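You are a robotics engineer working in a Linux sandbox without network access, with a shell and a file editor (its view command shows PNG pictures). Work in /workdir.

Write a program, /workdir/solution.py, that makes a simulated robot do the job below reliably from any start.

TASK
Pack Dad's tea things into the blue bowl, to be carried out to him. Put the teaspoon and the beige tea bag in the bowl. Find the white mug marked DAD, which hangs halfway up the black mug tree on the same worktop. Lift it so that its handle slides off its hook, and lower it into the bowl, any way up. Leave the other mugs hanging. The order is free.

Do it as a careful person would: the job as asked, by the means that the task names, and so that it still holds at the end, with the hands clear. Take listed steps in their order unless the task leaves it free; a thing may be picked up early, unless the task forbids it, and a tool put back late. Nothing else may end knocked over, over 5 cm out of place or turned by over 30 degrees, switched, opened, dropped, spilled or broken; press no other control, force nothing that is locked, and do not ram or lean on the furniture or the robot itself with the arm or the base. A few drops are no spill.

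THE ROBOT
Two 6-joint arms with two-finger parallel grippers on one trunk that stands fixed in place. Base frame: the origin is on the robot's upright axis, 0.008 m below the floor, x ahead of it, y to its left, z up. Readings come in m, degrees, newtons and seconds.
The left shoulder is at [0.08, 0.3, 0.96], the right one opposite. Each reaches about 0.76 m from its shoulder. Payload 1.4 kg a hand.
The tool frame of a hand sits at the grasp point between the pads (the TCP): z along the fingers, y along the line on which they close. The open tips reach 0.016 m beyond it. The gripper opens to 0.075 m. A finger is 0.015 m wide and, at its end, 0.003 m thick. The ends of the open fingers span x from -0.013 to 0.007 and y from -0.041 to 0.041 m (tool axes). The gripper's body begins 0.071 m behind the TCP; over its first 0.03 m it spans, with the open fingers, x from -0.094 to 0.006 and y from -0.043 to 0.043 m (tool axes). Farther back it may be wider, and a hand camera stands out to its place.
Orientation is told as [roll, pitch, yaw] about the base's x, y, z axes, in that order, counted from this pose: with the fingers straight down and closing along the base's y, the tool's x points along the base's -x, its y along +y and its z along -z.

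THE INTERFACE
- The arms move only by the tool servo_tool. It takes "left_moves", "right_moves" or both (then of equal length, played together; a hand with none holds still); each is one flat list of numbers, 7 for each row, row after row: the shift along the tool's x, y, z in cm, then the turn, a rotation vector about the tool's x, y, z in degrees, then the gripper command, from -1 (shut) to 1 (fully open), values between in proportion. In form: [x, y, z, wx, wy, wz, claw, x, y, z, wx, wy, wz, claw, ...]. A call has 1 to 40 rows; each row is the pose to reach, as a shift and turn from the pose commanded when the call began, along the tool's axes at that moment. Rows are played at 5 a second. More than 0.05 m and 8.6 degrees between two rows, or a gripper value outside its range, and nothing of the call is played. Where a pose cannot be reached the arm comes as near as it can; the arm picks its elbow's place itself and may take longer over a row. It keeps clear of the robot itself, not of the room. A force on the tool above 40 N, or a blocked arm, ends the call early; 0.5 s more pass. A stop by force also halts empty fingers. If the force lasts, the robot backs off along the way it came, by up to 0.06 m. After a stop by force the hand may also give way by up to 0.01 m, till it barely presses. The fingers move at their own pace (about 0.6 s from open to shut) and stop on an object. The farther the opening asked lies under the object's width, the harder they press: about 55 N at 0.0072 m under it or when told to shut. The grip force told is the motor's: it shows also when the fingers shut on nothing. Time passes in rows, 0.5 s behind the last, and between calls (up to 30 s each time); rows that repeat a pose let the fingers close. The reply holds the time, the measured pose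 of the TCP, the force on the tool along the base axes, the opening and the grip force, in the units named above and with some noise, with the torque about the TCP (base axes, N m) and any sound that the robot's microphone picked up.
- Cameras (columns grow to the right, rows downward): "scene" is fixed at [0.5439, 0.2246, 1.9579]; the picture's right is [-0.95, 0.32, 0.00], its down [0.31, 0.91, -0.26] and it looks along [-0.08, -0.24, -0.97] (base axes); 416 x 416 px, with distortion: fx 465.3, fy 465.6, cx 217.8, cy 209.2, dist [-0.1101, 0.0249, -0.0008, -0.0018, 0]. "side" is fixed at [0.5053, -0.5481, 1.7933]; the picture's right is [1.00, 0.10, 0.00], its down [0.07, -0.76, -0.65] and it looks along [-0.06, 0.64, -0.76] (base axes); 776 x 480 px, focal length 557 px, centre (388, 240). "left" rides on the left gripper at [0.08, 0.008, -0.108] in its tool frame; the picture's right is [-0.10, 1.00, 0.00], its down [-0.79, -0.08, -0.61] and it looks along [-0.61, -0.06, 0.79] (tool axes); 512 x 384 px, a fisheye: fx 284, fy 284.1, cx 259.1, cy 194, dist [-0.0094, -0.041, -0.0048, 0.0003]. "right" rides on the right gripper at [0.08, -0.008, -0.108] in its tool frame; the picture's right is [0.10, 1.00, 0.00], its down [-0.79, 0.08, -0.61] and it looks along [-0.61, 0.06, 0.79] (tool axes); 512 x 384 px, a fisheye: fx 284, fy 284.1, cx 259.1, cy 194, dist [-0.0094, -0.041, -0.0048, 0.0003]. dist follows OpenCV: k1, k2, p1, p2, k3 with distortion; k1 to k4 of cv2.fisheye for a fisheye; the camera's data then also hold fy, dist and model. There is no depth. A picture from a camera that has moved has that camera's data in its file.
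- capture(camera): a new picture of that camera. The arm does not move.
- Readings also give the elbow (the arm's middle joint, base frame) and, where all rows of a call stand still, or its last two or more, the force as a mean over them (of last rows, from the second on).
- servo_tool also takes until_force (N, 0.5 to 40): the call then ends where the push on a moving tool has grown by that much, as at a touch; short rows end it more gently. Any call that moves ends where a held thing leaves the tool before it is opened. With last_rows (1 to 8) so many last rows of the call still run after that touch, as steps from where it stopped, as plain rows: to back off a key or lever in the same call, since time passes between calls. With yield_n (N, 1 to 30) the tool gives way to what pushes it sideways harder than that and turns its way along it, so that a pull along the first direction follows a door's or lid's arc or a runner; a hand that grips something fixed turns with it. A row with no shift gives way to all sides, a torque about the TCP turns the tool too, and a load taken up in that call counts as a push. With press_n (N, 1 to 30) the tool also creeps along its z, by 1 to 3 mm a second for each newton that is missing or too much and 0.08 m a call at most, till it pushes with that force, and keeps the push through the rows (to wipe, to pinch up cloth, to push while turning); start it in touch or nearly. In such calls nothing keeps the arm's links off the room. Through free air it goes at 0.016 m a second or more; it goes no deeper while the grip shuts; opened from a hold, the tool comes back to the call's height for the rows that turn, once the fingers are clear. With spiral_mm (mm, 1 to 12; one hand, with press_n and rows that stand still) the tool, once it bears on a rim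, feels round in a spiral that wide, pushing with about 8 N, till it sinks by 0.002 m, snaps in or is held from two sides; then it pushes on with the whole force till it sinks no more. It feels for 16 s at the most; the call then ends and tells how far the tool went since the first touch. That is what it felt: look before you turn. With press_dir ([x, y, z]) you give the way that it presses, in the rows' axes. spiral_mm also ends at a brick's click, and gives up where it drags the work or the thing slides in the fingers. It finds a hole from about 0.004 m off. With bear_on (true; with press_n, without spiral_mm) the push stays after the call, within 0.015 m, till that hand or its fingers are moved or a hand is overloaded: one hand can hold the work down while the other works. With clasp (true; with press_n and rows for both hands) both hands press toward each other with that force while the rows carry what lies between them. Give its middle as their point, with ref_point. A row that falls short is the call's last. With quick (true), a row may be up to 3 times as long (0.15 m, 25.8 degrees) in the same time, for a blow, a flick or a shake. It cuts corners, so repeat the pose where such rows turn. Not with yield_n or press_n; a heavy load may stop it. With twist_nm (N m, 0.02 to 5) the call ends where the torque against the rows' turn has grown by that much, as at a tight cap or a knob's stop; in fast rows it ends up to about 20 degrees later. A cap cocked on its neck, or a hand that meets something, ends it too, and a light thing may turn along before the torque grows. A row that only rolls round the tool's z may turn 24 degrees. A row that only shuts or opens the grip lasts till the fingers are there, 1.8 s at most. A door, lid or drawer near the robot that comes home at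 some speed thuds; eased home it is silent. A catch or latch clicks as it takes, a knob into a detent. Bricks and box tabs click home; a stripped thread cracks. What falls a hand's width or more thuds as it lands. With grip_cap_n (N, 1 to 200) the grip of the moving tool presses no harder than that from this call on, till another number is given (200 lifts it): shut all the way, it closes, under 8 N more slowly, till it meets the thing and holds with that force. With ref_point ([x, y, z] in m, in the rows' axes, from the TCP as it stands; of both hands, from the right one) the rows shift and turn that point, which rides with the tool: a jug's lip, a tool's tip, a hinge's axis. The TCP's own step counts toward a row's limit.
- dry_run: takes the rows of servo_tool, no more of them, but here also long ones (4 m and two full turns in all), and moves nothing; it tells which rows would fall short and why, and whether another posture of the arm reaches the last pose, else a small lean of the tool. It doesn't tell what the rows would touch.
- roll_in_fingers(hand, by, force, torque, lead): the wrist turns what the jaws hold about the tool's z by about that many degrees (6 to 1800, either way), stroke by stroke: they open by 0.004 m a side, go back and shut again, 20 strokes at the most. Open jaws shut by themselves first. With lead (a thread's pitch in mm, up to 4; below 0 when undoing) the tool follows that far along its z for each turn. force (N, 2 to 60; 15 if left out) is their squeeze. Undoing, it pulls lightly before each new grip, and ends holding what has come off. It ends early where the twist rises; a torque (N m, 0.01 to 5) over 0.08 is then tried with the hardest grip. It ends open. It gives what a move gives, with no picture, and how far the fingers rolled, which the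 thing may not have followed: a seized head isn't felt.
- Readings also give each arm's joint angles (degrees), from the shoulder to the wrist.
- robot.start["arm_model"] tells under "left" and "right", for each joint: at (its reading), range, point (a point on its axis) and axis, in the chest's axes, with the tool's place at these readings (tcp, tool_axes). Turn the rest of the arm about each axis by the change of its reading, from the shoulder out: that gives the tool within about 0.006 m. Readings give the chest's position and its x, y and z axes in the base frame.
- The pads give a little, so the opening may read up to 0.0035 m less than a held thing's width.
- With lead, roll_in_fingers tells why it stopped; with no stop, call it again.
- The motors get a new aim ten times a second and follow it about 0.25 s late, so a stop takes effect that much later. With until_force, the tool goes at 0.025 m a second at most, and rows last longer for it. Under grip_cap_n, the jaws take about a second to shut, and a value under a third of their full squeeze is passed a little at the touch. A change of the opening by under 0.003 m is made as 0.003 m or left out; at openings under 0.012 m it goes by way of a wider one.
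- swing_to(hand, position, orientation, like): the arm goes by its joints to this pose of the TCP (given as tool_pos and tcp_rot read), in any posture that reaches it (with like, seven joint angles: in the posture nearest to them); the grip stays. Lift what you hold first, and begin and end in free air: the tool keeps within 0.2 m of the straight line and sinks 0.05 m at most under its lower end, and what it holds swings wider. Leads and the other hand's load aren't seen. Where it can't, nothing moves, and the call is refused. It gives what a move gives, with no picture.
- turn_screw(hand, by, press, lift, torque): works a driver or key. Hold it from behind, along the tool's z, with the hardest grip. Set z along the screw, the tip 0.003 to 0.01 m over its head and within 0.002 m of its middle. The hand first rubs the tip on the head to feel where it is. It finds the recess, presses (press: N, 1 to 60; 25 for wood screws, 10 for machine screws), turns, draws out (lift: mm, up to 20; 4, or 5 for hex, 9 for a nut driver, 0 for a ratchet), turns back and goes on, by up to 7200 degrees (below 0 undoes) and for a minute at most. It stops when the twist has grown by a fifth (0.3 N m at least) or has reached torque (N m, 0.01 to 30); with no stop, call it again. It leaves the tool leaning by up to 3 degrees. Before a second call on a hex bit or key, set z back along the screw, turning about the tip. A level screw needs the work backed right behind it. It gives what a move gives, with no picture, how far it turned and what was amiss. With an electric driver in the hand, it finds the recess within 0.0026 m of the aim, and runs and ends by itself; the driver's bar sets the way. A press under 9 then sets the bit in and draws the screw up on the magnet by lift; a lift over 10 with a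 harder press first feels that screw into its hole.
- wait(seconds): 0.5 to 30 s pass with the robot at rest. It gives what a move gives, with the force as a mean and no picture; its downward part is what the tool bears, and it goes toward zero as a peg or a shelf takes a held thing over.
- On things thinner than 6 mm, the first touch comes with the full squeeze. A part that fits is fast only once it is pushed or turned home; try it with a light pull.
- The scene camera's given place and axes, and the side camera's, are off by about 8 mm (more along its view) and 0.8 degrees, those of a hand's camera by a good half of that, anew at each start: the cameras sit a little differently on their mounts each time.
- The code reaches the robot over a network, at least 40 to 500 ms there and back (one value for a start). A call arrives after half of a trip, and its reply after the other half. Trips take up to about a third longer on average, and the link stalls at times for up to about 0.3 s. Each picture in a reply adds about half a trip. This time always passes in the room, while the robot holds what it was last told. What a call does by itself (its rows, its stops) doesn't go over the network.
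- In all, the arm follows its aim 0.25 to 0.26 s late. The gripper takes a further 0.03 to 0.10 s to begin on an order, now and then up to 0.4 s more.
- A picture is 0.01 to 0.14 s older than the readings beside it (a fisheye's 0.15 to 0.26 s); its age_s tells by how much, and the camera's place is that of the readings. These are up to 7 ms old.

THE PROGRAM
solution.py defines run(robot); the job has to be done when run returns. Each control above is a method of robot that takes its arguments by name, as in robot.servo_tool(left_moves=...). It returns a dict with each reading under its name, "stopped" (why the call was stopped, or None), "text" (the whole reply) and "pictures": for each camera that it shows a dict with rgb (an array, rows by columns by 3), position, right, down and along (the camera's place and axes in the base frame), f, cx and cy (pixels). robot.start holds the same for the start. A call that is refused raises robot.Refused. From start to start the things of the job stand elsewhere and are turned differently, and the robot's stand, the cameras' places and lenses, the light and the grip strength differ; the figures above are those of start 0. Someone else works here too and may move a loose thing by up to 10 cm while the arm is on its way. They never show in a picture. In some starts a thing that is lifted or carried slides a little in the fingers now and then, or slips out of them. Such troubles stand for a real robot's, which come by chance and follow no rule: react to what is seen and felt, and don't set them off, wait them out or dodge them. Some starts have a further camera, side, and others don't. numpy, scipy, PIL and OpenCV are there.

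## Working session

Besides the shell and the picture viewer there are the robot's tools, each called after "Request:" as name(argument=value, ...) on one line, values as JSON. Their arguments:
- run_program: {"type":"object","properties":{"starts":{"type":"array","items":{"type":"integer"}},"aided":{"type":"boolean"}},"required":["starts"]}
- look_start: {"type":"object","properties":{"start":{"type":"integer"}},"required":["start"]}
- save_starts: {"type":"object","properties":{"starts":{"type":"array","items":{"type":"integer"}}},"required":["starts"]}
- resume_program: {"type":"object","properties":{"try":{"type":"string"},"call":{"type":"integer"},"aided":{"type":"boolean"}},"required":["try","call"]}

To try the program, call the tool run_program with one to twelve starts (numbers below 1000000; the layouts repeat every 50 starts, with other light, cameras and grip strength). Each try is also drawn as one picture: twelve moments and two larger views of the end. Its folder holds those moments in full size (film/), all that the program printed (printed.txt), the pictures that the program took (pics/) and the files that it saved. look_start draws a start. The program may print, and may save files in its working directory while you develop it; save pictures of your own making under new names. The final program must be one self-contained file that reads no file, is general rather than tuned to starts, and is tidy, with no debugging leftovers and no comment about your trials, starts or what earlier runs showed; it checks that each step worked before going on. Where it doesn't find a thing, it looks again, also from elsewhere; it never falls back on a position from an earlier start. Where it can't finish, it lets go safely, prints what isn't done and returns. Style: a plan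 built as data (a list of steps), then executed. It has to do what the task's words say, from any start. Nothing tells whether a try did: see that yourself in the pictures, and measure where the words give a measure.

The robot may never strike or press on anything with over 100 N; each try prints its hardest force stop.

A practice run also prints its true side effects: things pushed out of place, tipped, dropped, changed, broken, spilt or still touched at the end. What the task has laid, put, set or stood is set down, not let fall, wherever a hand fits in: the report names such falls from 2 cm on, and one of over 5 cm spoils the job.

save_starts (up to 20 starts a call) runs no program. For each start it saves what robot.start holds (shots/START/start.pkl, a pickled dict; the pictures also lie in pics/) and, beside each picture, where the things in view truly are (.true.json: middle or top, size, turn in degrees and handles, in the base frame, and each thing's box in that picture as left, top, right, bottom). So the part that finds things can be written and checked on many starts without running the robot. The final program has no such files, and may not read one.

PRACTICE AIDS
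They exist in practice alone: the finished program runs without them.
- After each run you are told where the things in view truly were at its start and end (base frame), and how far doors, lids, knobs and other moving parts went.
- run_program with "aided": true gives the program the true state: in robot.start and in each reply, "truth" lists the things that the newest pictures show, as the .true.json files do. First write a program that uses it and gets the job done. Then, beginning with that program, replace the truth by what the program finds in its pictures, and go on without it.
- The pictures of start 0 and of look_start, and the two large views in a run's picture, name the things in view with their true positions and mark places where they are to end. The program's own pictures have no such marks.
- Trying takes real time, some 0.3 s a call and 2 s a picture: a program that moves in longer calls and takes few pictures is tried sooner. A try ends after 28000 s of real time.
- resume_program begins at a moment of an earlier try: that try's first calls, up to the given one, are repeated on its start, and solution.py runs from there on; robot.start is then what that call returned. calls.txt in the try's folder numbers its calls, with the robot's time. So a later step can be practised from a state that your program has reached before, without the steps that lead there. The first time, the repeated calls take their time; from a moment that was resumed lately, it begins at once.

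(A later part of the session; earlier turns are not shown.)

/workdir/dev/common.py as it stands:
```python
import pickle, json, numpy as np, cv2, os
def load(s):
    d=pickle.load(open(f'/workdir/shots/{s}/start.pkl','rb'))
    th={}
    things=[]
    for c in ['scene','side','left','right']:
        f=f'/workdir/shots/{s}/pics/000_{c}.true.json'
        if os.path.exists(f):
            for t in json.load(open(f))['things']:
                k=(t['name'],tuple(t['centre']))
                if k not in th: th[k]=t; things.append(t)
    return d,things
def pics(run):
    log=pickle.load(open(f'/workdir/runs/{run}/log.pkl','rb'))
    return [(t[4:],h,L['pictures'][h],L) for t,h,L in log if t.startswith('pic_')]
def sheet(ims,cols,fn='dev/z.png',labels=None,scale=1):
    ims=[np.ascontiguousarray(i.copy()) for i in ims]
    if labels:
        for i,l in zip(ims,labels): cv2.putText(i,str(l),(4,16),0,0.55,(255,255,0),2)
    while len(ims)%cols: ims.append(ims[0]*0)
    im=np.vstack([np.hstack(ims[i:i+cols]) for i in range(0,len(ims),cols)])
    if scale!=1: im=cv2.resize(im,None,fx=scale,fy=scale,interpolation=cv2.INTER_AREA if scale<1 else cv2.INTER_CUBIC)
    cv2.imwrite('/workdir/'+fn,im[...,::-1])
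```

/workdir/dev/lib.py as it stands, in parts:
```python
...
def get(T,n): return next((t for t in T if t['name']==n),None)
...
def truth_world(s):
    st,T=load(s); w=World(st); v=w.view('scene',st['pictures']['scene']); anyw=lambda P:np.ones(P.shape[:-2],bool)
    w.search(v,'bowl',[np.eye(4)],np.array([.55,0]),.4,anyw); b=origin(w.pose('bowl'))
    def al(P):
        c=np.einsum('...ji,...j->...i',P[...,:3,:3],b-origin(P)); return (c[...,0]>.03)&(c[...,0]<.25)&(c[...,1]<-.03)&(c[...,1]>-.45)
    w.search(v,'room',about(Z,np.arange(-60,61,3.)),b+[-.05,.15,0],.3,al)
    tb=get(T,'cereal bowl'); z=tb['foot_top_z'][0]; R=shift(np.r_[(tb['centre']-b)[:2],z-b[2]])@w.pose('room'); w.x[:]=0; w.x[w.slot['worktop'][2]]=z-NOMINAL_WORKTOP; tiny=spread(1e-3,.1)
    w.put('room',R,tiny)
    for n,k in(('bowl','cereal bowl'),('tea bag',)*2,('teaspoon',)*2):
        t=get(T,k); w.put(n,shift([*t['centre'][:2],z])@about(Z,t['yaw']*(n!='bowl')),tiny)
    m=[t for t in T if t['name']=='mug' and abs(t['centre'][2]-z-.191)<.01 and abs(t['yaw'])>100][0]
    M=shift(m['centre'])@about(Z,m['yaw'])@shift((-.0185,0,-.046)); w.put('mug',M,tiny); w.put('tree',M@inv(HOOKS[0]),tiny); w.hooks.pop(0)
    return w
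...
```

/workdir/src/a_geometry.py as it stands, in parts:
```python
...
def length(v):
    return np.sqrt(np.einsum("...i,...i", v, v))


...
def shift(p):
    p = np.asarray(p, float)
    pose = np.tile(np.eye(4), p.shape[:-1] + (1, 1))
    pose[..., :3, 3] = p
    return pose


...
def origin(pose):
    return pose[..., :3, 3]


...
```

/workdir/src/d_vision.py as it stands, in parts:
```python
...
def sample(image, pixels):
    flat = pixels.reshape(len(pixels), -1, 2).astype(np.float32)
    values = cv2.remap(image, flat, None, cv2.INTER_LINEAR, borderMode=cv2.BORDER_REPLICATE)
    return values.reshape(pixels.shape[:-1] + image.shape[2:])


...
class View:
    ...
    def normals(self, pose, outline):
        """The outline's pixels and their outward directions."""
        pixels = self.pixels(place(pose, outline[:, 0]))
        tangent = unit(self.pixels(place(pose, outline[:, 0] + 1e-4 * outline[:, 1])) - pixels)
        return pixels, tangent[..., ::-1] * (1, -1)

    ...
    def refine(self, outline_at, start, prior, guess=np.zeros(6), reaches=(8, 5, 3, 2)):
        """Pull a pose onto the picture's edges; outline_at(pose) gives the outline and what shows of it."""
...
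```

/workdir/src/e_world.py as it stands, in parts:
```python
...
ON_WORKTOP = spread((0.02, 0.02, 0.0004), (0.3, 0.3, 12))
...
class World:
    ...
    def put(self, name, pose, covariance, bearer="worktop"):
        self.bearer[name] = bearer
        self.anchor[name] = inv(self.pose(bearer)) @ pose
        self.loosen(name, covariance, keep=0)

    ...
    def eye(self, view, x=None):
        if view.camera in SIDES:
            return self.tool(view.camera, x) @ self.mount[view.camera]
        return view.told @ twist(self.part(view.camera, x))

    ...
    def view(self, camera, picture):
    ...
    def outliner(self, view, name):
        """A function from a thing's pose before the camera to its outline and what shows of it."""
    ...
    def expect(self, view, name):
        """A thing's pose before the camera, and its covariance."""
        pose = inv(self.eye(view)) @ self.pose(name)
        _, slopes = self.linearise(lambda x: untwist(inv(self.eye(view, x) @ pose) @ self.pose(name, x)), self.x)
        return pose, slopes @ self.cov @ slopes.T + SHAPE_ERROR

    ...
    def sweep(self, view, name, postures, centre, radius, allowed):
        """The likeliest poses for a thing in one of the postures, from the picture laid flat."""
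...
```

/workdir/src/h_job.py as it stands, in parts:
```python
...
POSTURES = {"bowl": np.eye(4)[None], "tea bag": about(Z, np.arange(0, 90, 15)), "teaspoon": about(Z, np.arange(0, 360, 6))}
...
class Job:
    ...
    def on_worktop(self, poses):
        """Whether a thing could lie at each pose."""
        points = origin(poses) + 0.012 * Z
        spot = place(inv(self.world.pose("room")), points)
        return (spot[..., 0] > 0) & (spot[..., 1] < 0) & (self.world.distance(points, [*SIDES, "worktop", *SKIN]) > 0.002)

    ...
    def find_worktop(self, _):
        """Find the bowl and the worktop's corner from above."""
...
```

```bash
cd /workdir && sed -n '/reach tea bag/,/set_down mug/p' runs/012_start0/printed.txt | sed 's/ F \[.*\] w/ w/; s/|  bowl.*poon/| poon/' | cut -c1-150
```

```text
> reach tea bag
     c13 l n14 at [0.496 0.195 0.087] miss [-0.8  0.8 -1.9] 0.5 b [0. 0. 0.] w 0.0749 g 0.1
  pic6 c14 left bowl+0.78/0.7 tree+0.80/0.5 room+0.99/0.6 mug.0.00/0.1 bag+1.00/1.0 spoonX0.55/0.6 |  bowl[-6,5,3]  bag[-9,4,4] mug[-9,6,3] 
     c15 l n4 at [0.543 0.183 0.061] miss [ 0.8  1.5 -1.9] 0.2 b [0. 0. 0.] w 0.0749 g 0.2
     c16 l n2 at [0.545 0.184 0.061] miss [-1.2  1.  -2.5] 0.7 b [0. 0. 0.] w 0.0749 g 0.0
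  pic7 c17 left bowl+0.82/0.7 tree+0.77/0.5 room+1.00/0.3 mug.0.00/0.0 bag+1.00/1.0 |  bowl[-7,5,4]  bag[-9,5,4] mug[-9,6,4] 
     c18 l n9 at [0.557 0.178 0.022] miss [ 2.8 -0.3  3.5] 0.7 b [ 0.1 -0.1  0.3] w 0.0749 g 0.2
     c19 l n2 at [0.561 0.178 0.027] miss [-1.9 -0.5 -1.6] 0.3 b [ 0.1 -0.3  0.1] w 0.0749 g 0.0
     c20 l n2 at [0.56  0.177 0.025] miss [-0.8  0.6  0. ] 0.2 b [0. 0. 0.] w 0.0749 g 0.1
  pic8 c21 left bowl.0.71/0.4 tree+0.72/0.4 room+1.00/0.3 mug.0.00/0.0 bag+0.96/1.0 |  bowl[-6,5,4]  bag[-9,5,3] mug[-9,6,4] 
     c22 l n2 at [0.559 0.178 0.019] miss [ 0.6 -0.8  2.6] 0.2 b [-0.1  0.1  0.1] w 0.0749 g 0.0
     c23 l n2 at [0.56  0.178 0.018] miss [ 0.5 -0.7  0.2] 0.3 b [-0.1  0.1  0.1] w 0.0749 g 0.0
     c24 l n2 at [0.56  0.177 0.017] miss [-0.   0.3 -1.5] 0.1 b [-0.1  0.1  0.1] w 0.0749 g 0.0
> take tea bag
     c25 l n1 at [0.56  0.178 0.015] miss [0. 0. 0.] 0.0 b [-0.1  0.1  0.1] w 0.0464 g 5.5
     c26 l n7 at [0.543 0.186 0.056] miss [ 0.8 -0.8  2.9] 0.7 b [-0.1  0.1  0.1] w 0.0464 g 5.4
  pic9 c27 left bowl+0.79/0.8 tree+0.71/0.5 room+1.00/0.3 mug.0.00/0.0 |  bowl[-7,5,4]  bag[-9,6,5] mug[-9,6,4] 
  hold change [ 0. -0.  1.] [-0. -0.  0.]
> set_down tea bag
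     c28 l n18 at [0.508 0.046 0.094] miss [ 0.4 -1.   1.1] 0.2 b [-0.2  0.1 -0.1] w 0.0464 g 5.2
  pic10 c29 left bowl+0.63/0.9 tree+0.70/0.4 room+1.00/0.3 mug.0.00/0.0 | poon[327,215,3] mug[-10,7,3] 
     c30 l n2 at [0.507 0.046 0.094] miss [ 0.2 -0.4  1. ] 0.2 b [-0.2  0.1 -0.1] w 0.0464 g 5.0
     c31 l n12 at [0.506 0.045 0.039] miss [ 1.2 -0.1 -0.8] 0.2 b [-0.1 -0.2  0.1] w 0.0464 g 5.4
     c32 l n4 at [0.508 0.046 0.032] miss [-0.2 -0.3  0.9] 0.0 b [-0.  -0.2 -0.1] w 0.0464 g 5.4
     c33 l n1 at [0.508 0.045 0.031] miss [0. 0. 0.] 0.0 b [-0.  -0.2  0. ] w 0.0634 g 0.2
     c34 l n11 at [0.492 0.062 0.105] miss [-0.2 -0.3 -0.4] 0.2 b [-0.  -0.2  0. ] w 0.0634 g 0.1
> confirm tea bag
  pic11 c35 left bowl+0.81/0.9 tree+0.71/0.5 room+1.00/0.3 mug.1.00/0.1 bag+0.70/1.0 spoonX0.39/0.8 | poon[315,212,3] mug[-9,7,3] 
     c36 l n18 at [0.263 0.245 0.202] miss [ 2.  -0.3 -3. ] 0.8 b [-0.1 -0.1 -0.1] w 0.0634 g 0.0
  pic12 c37 scene bowl+0.88/1.0 tree+0.88/0.5 room+0.97/0.9 mug+0.85/1.0 bagX0.41/1.0 spoon.0.00/0.2 | poon[315,212,3] mug[-10,7,3] 
     c38 l n17 at [0.459 0.06  0.136] miss [-1.8  2.3 -0.8] 0.4 b [-0.1 -0.1 -0.1] w 0.0749 g 0.0
  pic13 c39 left bowl+0.83/1.0 tree+0.65/0.5 room+0.99/0.5 mug+0.96/0.6 bagX0.67/1.0 spoon.0.00/0.1 | poon[314,213,2] mug[-10,7,3] 
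     c40 l n16 at [0.264 0.246 0.201] miss [ 1.2 -0.7 -1.9] 0.9 b [-0.1 -0.1 -0.1] w 0.0749 g 0.1
> locate teaspoon
  pic14 c41 scene bowl+0.89/1.0 tree+0.89/0.5 room+0.97/0.9 mug+0.86/1.0 bagX0.35/1.0 spoon.0.00/0.2 | poon[314,213,2] mug[-10,8,3] 
> reach teaspoon
Trying to put the teaspoon in the bowl: found no safe grip on the teaspoon
> locate teaspoon
  pic15 c42 scene bowl+0.91/1.0 tree+0.90/0.5 room+0.97/0.9 mug+0.86/1.0 bagX0.35/1.0 spoon.0.00/0.2 | poon[314,213,2] mug[-10,8,3] 
> reach teaspoon
Trying to put the teaspoon in the bowl: found no safe grip on the teaspoon
> locate teaspoon
  pic16 c43 scene bowl+0.91/1.0 tree+0.90/0.5 room+0.96/0.9 mug+0.86/1.0 bagX0.35/1.0 spoon.0.00/0.2 | poon[314,213,2] mug[-10,8,3] 
> reach teaspoon
Trying to put the teaspoon in the bowl: found no safe grip on the teaspoon
> locate teaspoon
  pic17 c44 scene bowl+0.91/1.0 tree+0.90/0.5 room+0.97/0.9 mug+0.86/1.0 bagX0.35/1.0 spoon.0.00/0.2 | poon[314,213,3] mug[-10,8,3] 
> reach teaspoon
Trying to put the teaspoon in the bowl: found no safe grip on the teaspoon
Not done: put the teaspoon in the bowl
> locate mug
  pic18 c45 scene bowl+0.91/1.0 tree+0.89/0.5 room+0.96/0.9 mug+0.83/1.0 bagX0.35/1.0 spoon.0.00/0.2 | poon[314,213,3] mug[-10,8,3] 
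> reach mug
     c46 l n12 at [0.489 0.235 0.191] miss [1.6 0.9 3.5] 0.5 b [-0.1 -0.1 -0.1] w 0.0389 g 0.1
  pic19 c47 left bowl+0.93/0.6 tree+0.73/0.8 room.0.00/0.0 mug+0.80/0.9 bag.0.00/0.2 spoon+0.83/0.4 | poon[308,214,3] mug[-11,8,3] 
     c48 l n4 at [0.545 0.235 0.188] miss [ 1.9 -0.   3.9] 0.5 b [-0.1 -0.1 -0.1] w 0.0389 g 0.0
     c49 l n2 at [0.545 0.235 0.188] miss [ 1.9 -0.   3.9] 0.5 b [-0.1 -0.1 -0.1] w 0.0389 g 0.0
     c50 l n2 at [0.547 0.234 0.192] miss [-0.3  0.7 -0.1] 0.2 b [-0.  -0.4 -0.1] w 0.0389 g 0.1
  pic20 c51 left bowl+0.89/0.3 tree+0.64/0.6 room.0.00/0.0 mug+0.79/0.9 bag.0.00/0.0 spoon.0.00/0.0 | poon[308,214,3] mug[-11,8,3] 
     c52 l n8 at [0.58  0.226 0.181] miss [-0.6  0.7  1.6] 0.2 b [-0.  -0.4 -0.1] w 0.0389 g 0.0
  pic21 c53 left bowl.0.81/0.2 tree+0.62/0.6 room.0.00/0.0 mug+0.66/0.8 bag.0.00/0.0 spoon.0.00/0.0 | poon[308,214,3] mug[-10,8,3] 
     c54 l n6 at [0.606 0.221 0.181] miss [-1.9 -0.2 -4.6] 0.6 b [-0.2 -0.4  0. ] w 0.0389 g 0.1
     c55 l n2 at [0.604 0.221 0.176] miss [-0.3  0.1  0.8] 0.1 b [-0.2 -0.  -0. ] w 0.0389 g 0.0
> take mug
     c56 l n1 at [0.604 0.22  0.175] miss [0. 0. 0.] 0.0 b [-0.3  0.  -0.1] w 0.0101 g 54.4
     c57 l n8 at [0.604 0.22  0.178] miss [-0.1  0.2 -2.2] 0.5 b [0. 0. 0.] w 0.0101 g 55.1
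     c58 l n5 at [0.597 0.223 0.199] miss [-1.1 -0.5  2.6] 0.2 b [0. 0. 0.] w 0.0101 g 55.0
  pic22 c59 left bowl.0.00/0.0 tree+0.72/0.5 room.0.00/0.0 mug+0.57/0.4 bag.0.00/0.0 spoon.0.00/0.0 | poon[308,214,3] mug[-12,9,0] 
     c60 l n12 at [0.592 0.224 0.284] miss [0.6 0.4 0.4] 0.2 b [-0.1 -0.1  0.2] w 0.0101 g 55.0
  pic23 c61 left bowl.0.00/0.0 tree+0.87/0.3 room.0.00/0.0 mug+0.48/0.4 bag.0.00/0.0 spoon.0.00/0.0 | poon[308,214,3] mug[-11,8,0] 
     c62 l n11 at [0.516 0.244 0.286] miss [ 1.1 -0.2 -1.6] 0.4 b [-0.1 -0.1  0.1] w 0.0101 g 55.1
  pic24 c63 left bowl.0.00/0.0 tree+0.86/0.4 room.0.00/0.0 mug+0.54/0.4 bag.0.00/0.0 spoon.0.00/0.0 | poon[307,214,3] mug[-11,7,1] 
  hold change [ 1. -0. -2.] [-1.  1. -1.]
> set_down mug
```

View /workdir/runs/012_start0/ov1.jpg

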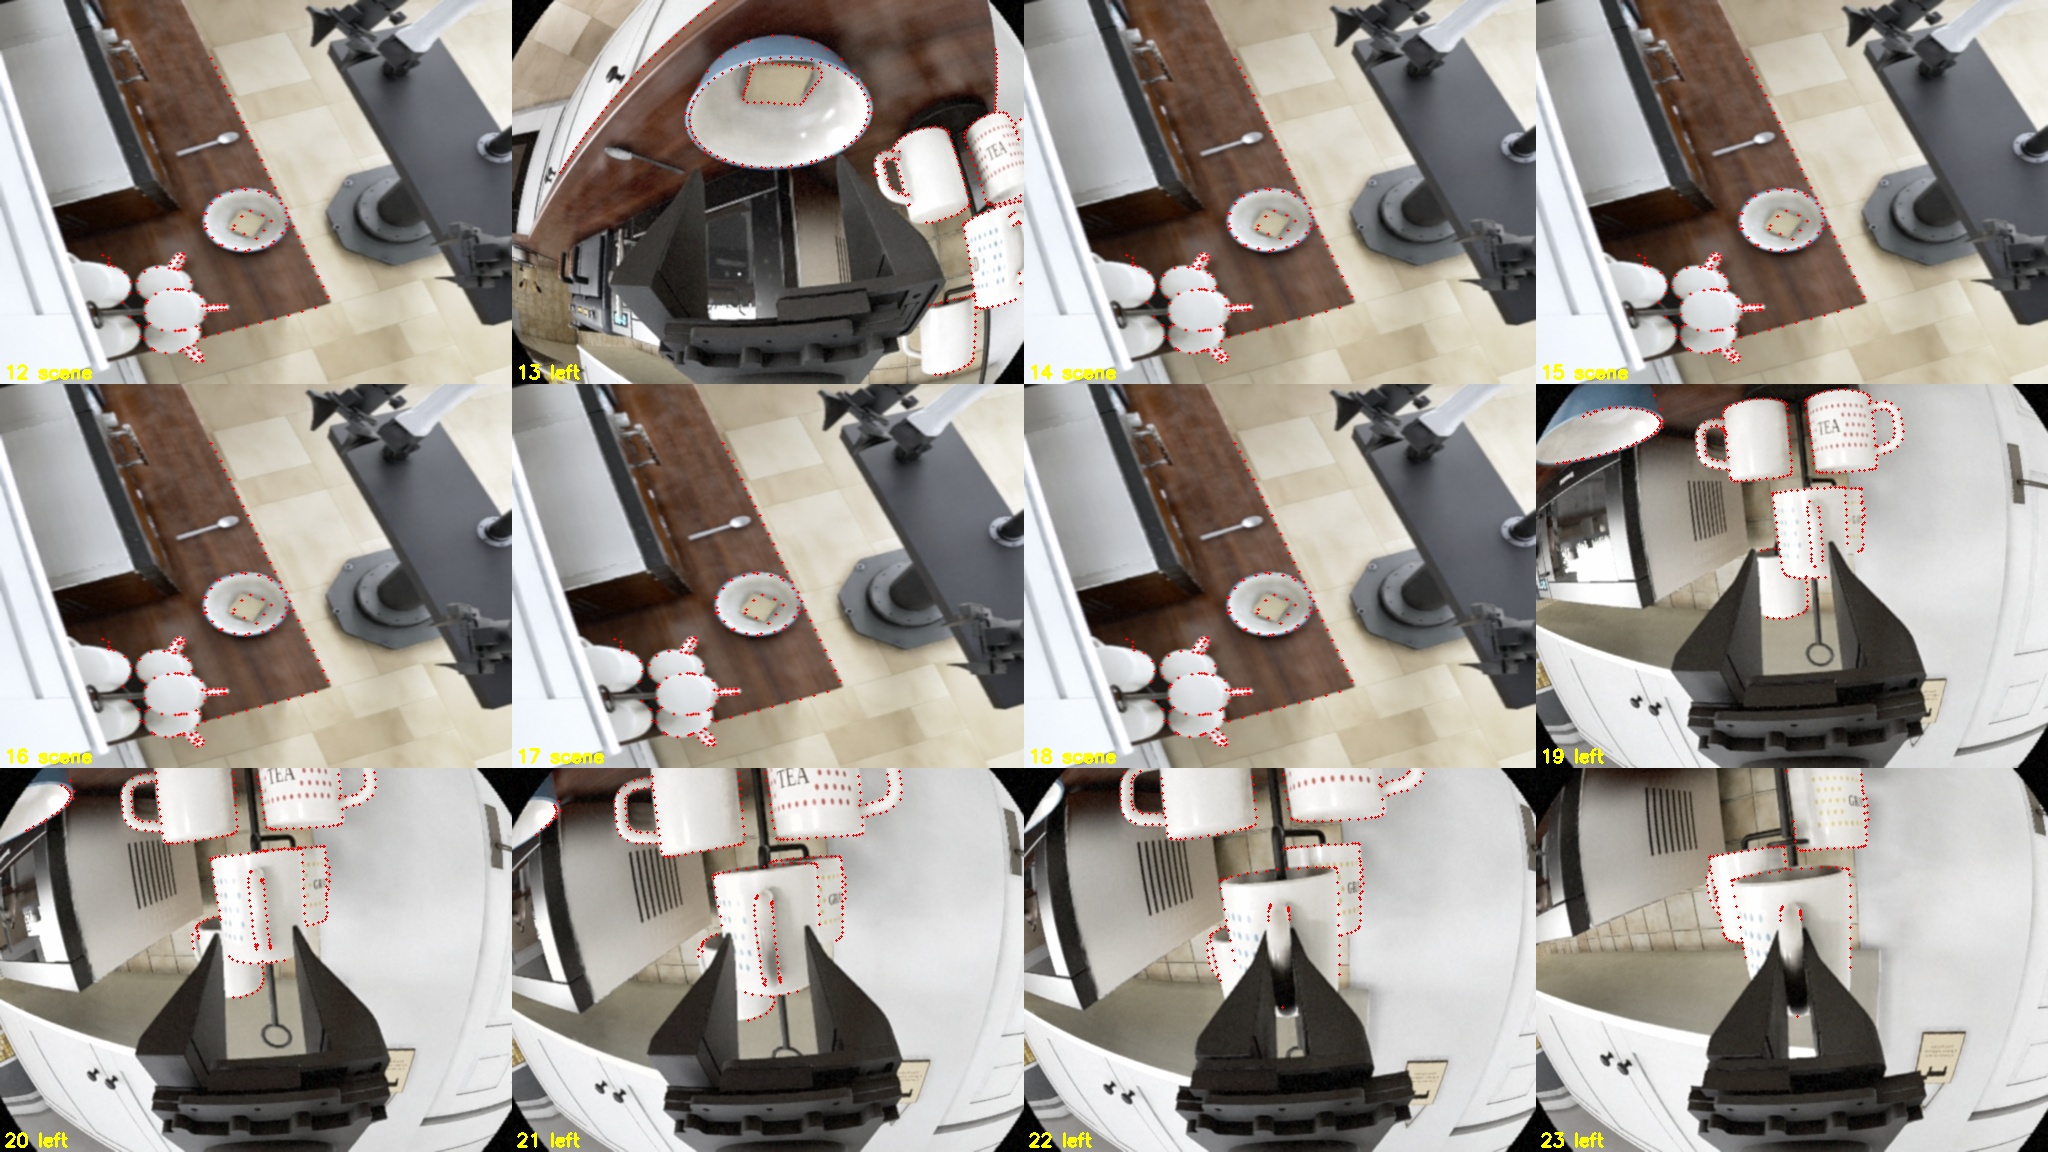

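```bash
cd /workdir/dev && cat > u4.py <<'E'
from lib import *
class R:
    def __init__(s,st): s.start=st
    def capture(s,camera): return s.start
def stats(w,v,name,j):
    before = w.bearer.copy(), w.anchor.copy(), w.x.copy(), w.cov.copy(); out=[]
    true=w.pose(name) if name in w.anchor else np.eye(4)
    for pose in w.sweep(v,name,POSTURES[name],origin(w.pose("room") @ shift((0.12, -0.33, 0))),.36,lambda P:j.on_worktop(P)&(length(origin(P)-origin(true))>.09))+[true]:
        w.put(name,pose,ON_WORKTOP/9); oa=w.outliner(v,name); m=v.refine(oa,*w.expect(v,name),reaches=(5,3,2))
        o,sh=oa(m.pose)
        if sh.sum()<5: out.append((0,0,0,0)); continue
        px,nm=v.normals(m.pose,o[sh]); c=sample(v.image,px+3.5*nm)
        out.append((m.support,m.share,np.mean((c[:,0]>1.15*c[:,2])&(c[:,2]<.45)),np.median(c[:,0]/c[:,2])))
    w.bearer,w.anchor,w.x,w.cov=before
    f=[o for o in out[:-1] if o[1]>.35 and o[0]>.5]
    return 'T'+','.join('%.2f'%x for x in out[-1])+' F'+' '.join(','.join('%.2f'%x for x in o[:3]) for o in sorted(f)[::-1][:2])
for s in [int(a) for a in sys.argv[1:]]:
    st,T=load(s); j=Job(R(st))
    try: j.find_worktop(None)
    except Setback as e: print(s,e); continue
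    w=j.world; v=w.view('scene',st['pictures']['scene']); e=origin(w.pose('bowl'))-get(T,'cereal bowl')['centre']
    err=[int(1000*length((origin(w.pose(n))-get(T,n)['centre']-e)[:2])) if n in w.anchor else None for n in('tea bag','teaspoon')]
    print(s,err,'tree' in j.seen,'bag',stats(w,v,'tea bag',j),'| sp',stats(w,v,'teaspoon',j),flush=True)
E
(python3 u4.py $(seq 0 2 50) > /tmp/a.txt &  python3 u4.py $(seq 1 2 49) > /tmp/b.txt; wait); sort -n /tmp/a.txt /tmp/b.txt | sed 's/0\././g; s/1\.00/1/g'
```

```text
0 [4, 2] True bag T1,1,1,2.01 F | sp T1,1,1,2.07 F.92,.41,.91 .75,.41,.90
1 [3, 0] True bag T1,1,.94,2.11 F | sp T.90,1,.83,1.56 F
2 [0, 0] False bag T.82,.61,.64,1.80 F | sp T1,1,.86,1.67 F1,.52,.80 1,.52,.80
3 [2, 2] True bag T1,1,1,2.95 F | sp T1,1,1,2.45 F.52,.79,.91
4 [1, 1] True bag T1,1,1,2.62 F | sp T1,1,.86,2.40 F.60,.86,1 .60,.86,1
5 [4, 1] True bag T1,.94,.94,2.76 F | sp T1,1,1,2.27 F.77,.45,.92 .58,.41,.92
6 [1, 2] True bag T1,.94,1,2.18 F | sp T1,1,.93,1.92 F.77,.45,.92 .71,.48,.92
7 [1, 2] True bag T1,1,.71,2.27 F | sp T1,.90,1,2.06 F.55,1,.90 .52,1,.97
8 [1, 2] True bag T1,1,1,1.75 F | sp T1,1,1,1.82 F.83,.41,.92 .82,.38,1
9 [6, 4] True bag T1,1,1,2.67 F | sp T1,1,1,4.03 F.67,.41,1
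10 [2, 1] True bag T1,1,1,2.00 F | sp T1,.69,1,1.89 F.79,.48,.86
11 [2, 3] True bag T.94,1,.76,2.39 F | sp T1,1,1,3.23 F
12 [2, 2] True bag T1,1,1,2.01 F | sp T.83,1,.83,2.04 F.80,.52,.87 .52,1,.83
13 [2, 5] True bag T1,1,1,2.56 F | sp T.83,1,.76,2.13 F1,.38,.90 .92,.41,.91
14 [1, 0] True bag T1,1,.94,2.10 F | sp T1,1,.97,1.84 F
15 [1, 1] True bag T1,1,1,2.38 F | sp T1,1,1,2.60 F
16 [1, 1] True bag T1,1,1,2.33 F | sp T1,1,1,2.28 F.67,.52,.92 .64,.38,1
17 [1, 1] True bag T.88,1,.76,2.50 F | sp T1,1,1,2.76 F
18 [2, 0] True bag T1,1,1,2.58 F | sp T1,1,1,2.25 F
19 [2, 1] True bag T1,1,1,2.57 F | sp T1,1,1,1.66 F
20 [2, 0] True bag T1,1,1,1.88 F | sp T1,1,1,1.99 F.89,.62,.94 .89,.62,.89
21 [1, 4] True bag T1,1,.94,3.26 F.69,.81,.69 | sp T1,1,1,2.11 F
22 [0, 0] True bag T1,1,1,2.08 F | sp T1,1,1,2.03 F
23 [1, 0] True bag T1,1,1,2.78 F | sp T1,.86,.88,4.15 F
24 [0, 1] True bag T1,1,.83,1.93 F | sp T1,.79,1,2.28 F.92,.41,1 .83,.41,1
25 [2, 1] False bag T1,1,.94,1.72 F | sp T1,1,1,2.37 F
26 [1, 0] True bag T1,1,1,2.19 F | sp T1,1,.76,1.97 F
27 [3, 3] True bag T.88,1,.82,2.00 F | sp T1,1,1,1.80 F
28 [2, 1] True bag T1,1,1,2.02 F | sp T1,.83,1,1.82 F.55,1,.90 .55,1,.86
29 [0, 3] True bag T1,1,.88,1.95 F | sp T1,1,.97,1.76 F
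30 [0, 1] True bag T1,1,1,1.99 F | sp T1,1,1,1.87 F.93,.52,.88 .93,.52,.87
31 [5, 2] True bag T1,1,.94,2.26 F | sp T1,1,1,2.06 F.59,1,.83
32 [2, 0] True bag T1,1,1,2.60 F | sp T1,.90,.85,2.52 F1,.38,1
33 [1, 1] True bag T1,1,1,2.61 F | sp T1,1,1,1.94 F
34 [3, 1] True bag T1,1,.75,2.49 F | sp T1,.93,1,1.91 F.87,.52,.87 .64,.38,.91
35 [2, 0] True bag T1,1,1,2.00 F | sp T1,1,.97,1.62 F
36 [2, 0] True bag T1,1,1,1.99 F | sp T1,1,1,2.11 F.85,.45,.85 .69,.45,.90
37 [2, 0] True bag T1,1,.61,1.62 F | sp T1,1,1,1.96 F.71,.72,.91
38 [1, 2] True bag T1,1,1,2.74 F | sp T1,1,1,2.11 F
39 [0, 4] True bag T1,1,1,3.48 F | sp T1,1,.90,2.17 F.54,.97,.82
40 [4, 2] True bag T.94,1,.94,2.44 F | sp T1,1,1,2.09 F
41 [3, 3] True bag T1,1,1,2.12 F | sp T1,1,.93,1.82 F.92,.45,.92
42 [2, 0] True bag T1,1,1,2.76 F | sp T1,1,1,2.54 F
43 [1, 3] False bag T1,.67,1,1.42 F | sp T.83,1,.79,1.34 F
44 [5, 2] True bag T1,1,.83,1.72 F | sp T1,1,1,1.64 F
45 [3, 0] True bag T1,1,1,1.84 F | sp T1,1,.97,1.72 F.53,.52,.87 .53,.52,.80
46 [1, 4] True bag T1,1,1,1.66 F | sp T1,1,1,1.34 F.60,.52,.86
47 [2, 2] True bag T.94,1,.94,2.01 F | sp T1,1,1,1.69 F.58,.41,.83 .55,.38,1
48 [2, 2] True bag T1,1,.94,2.15 F | sp T1,1,1,2.10 F
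49 [2, 1] True bag T.94,1,.94,2.86 F | sp T1,1,1,2.65 F
50 [1, 1] True bag T1,1,1,1.77 F | sp T1,1,1,1.76 F.54,.45,.82
```

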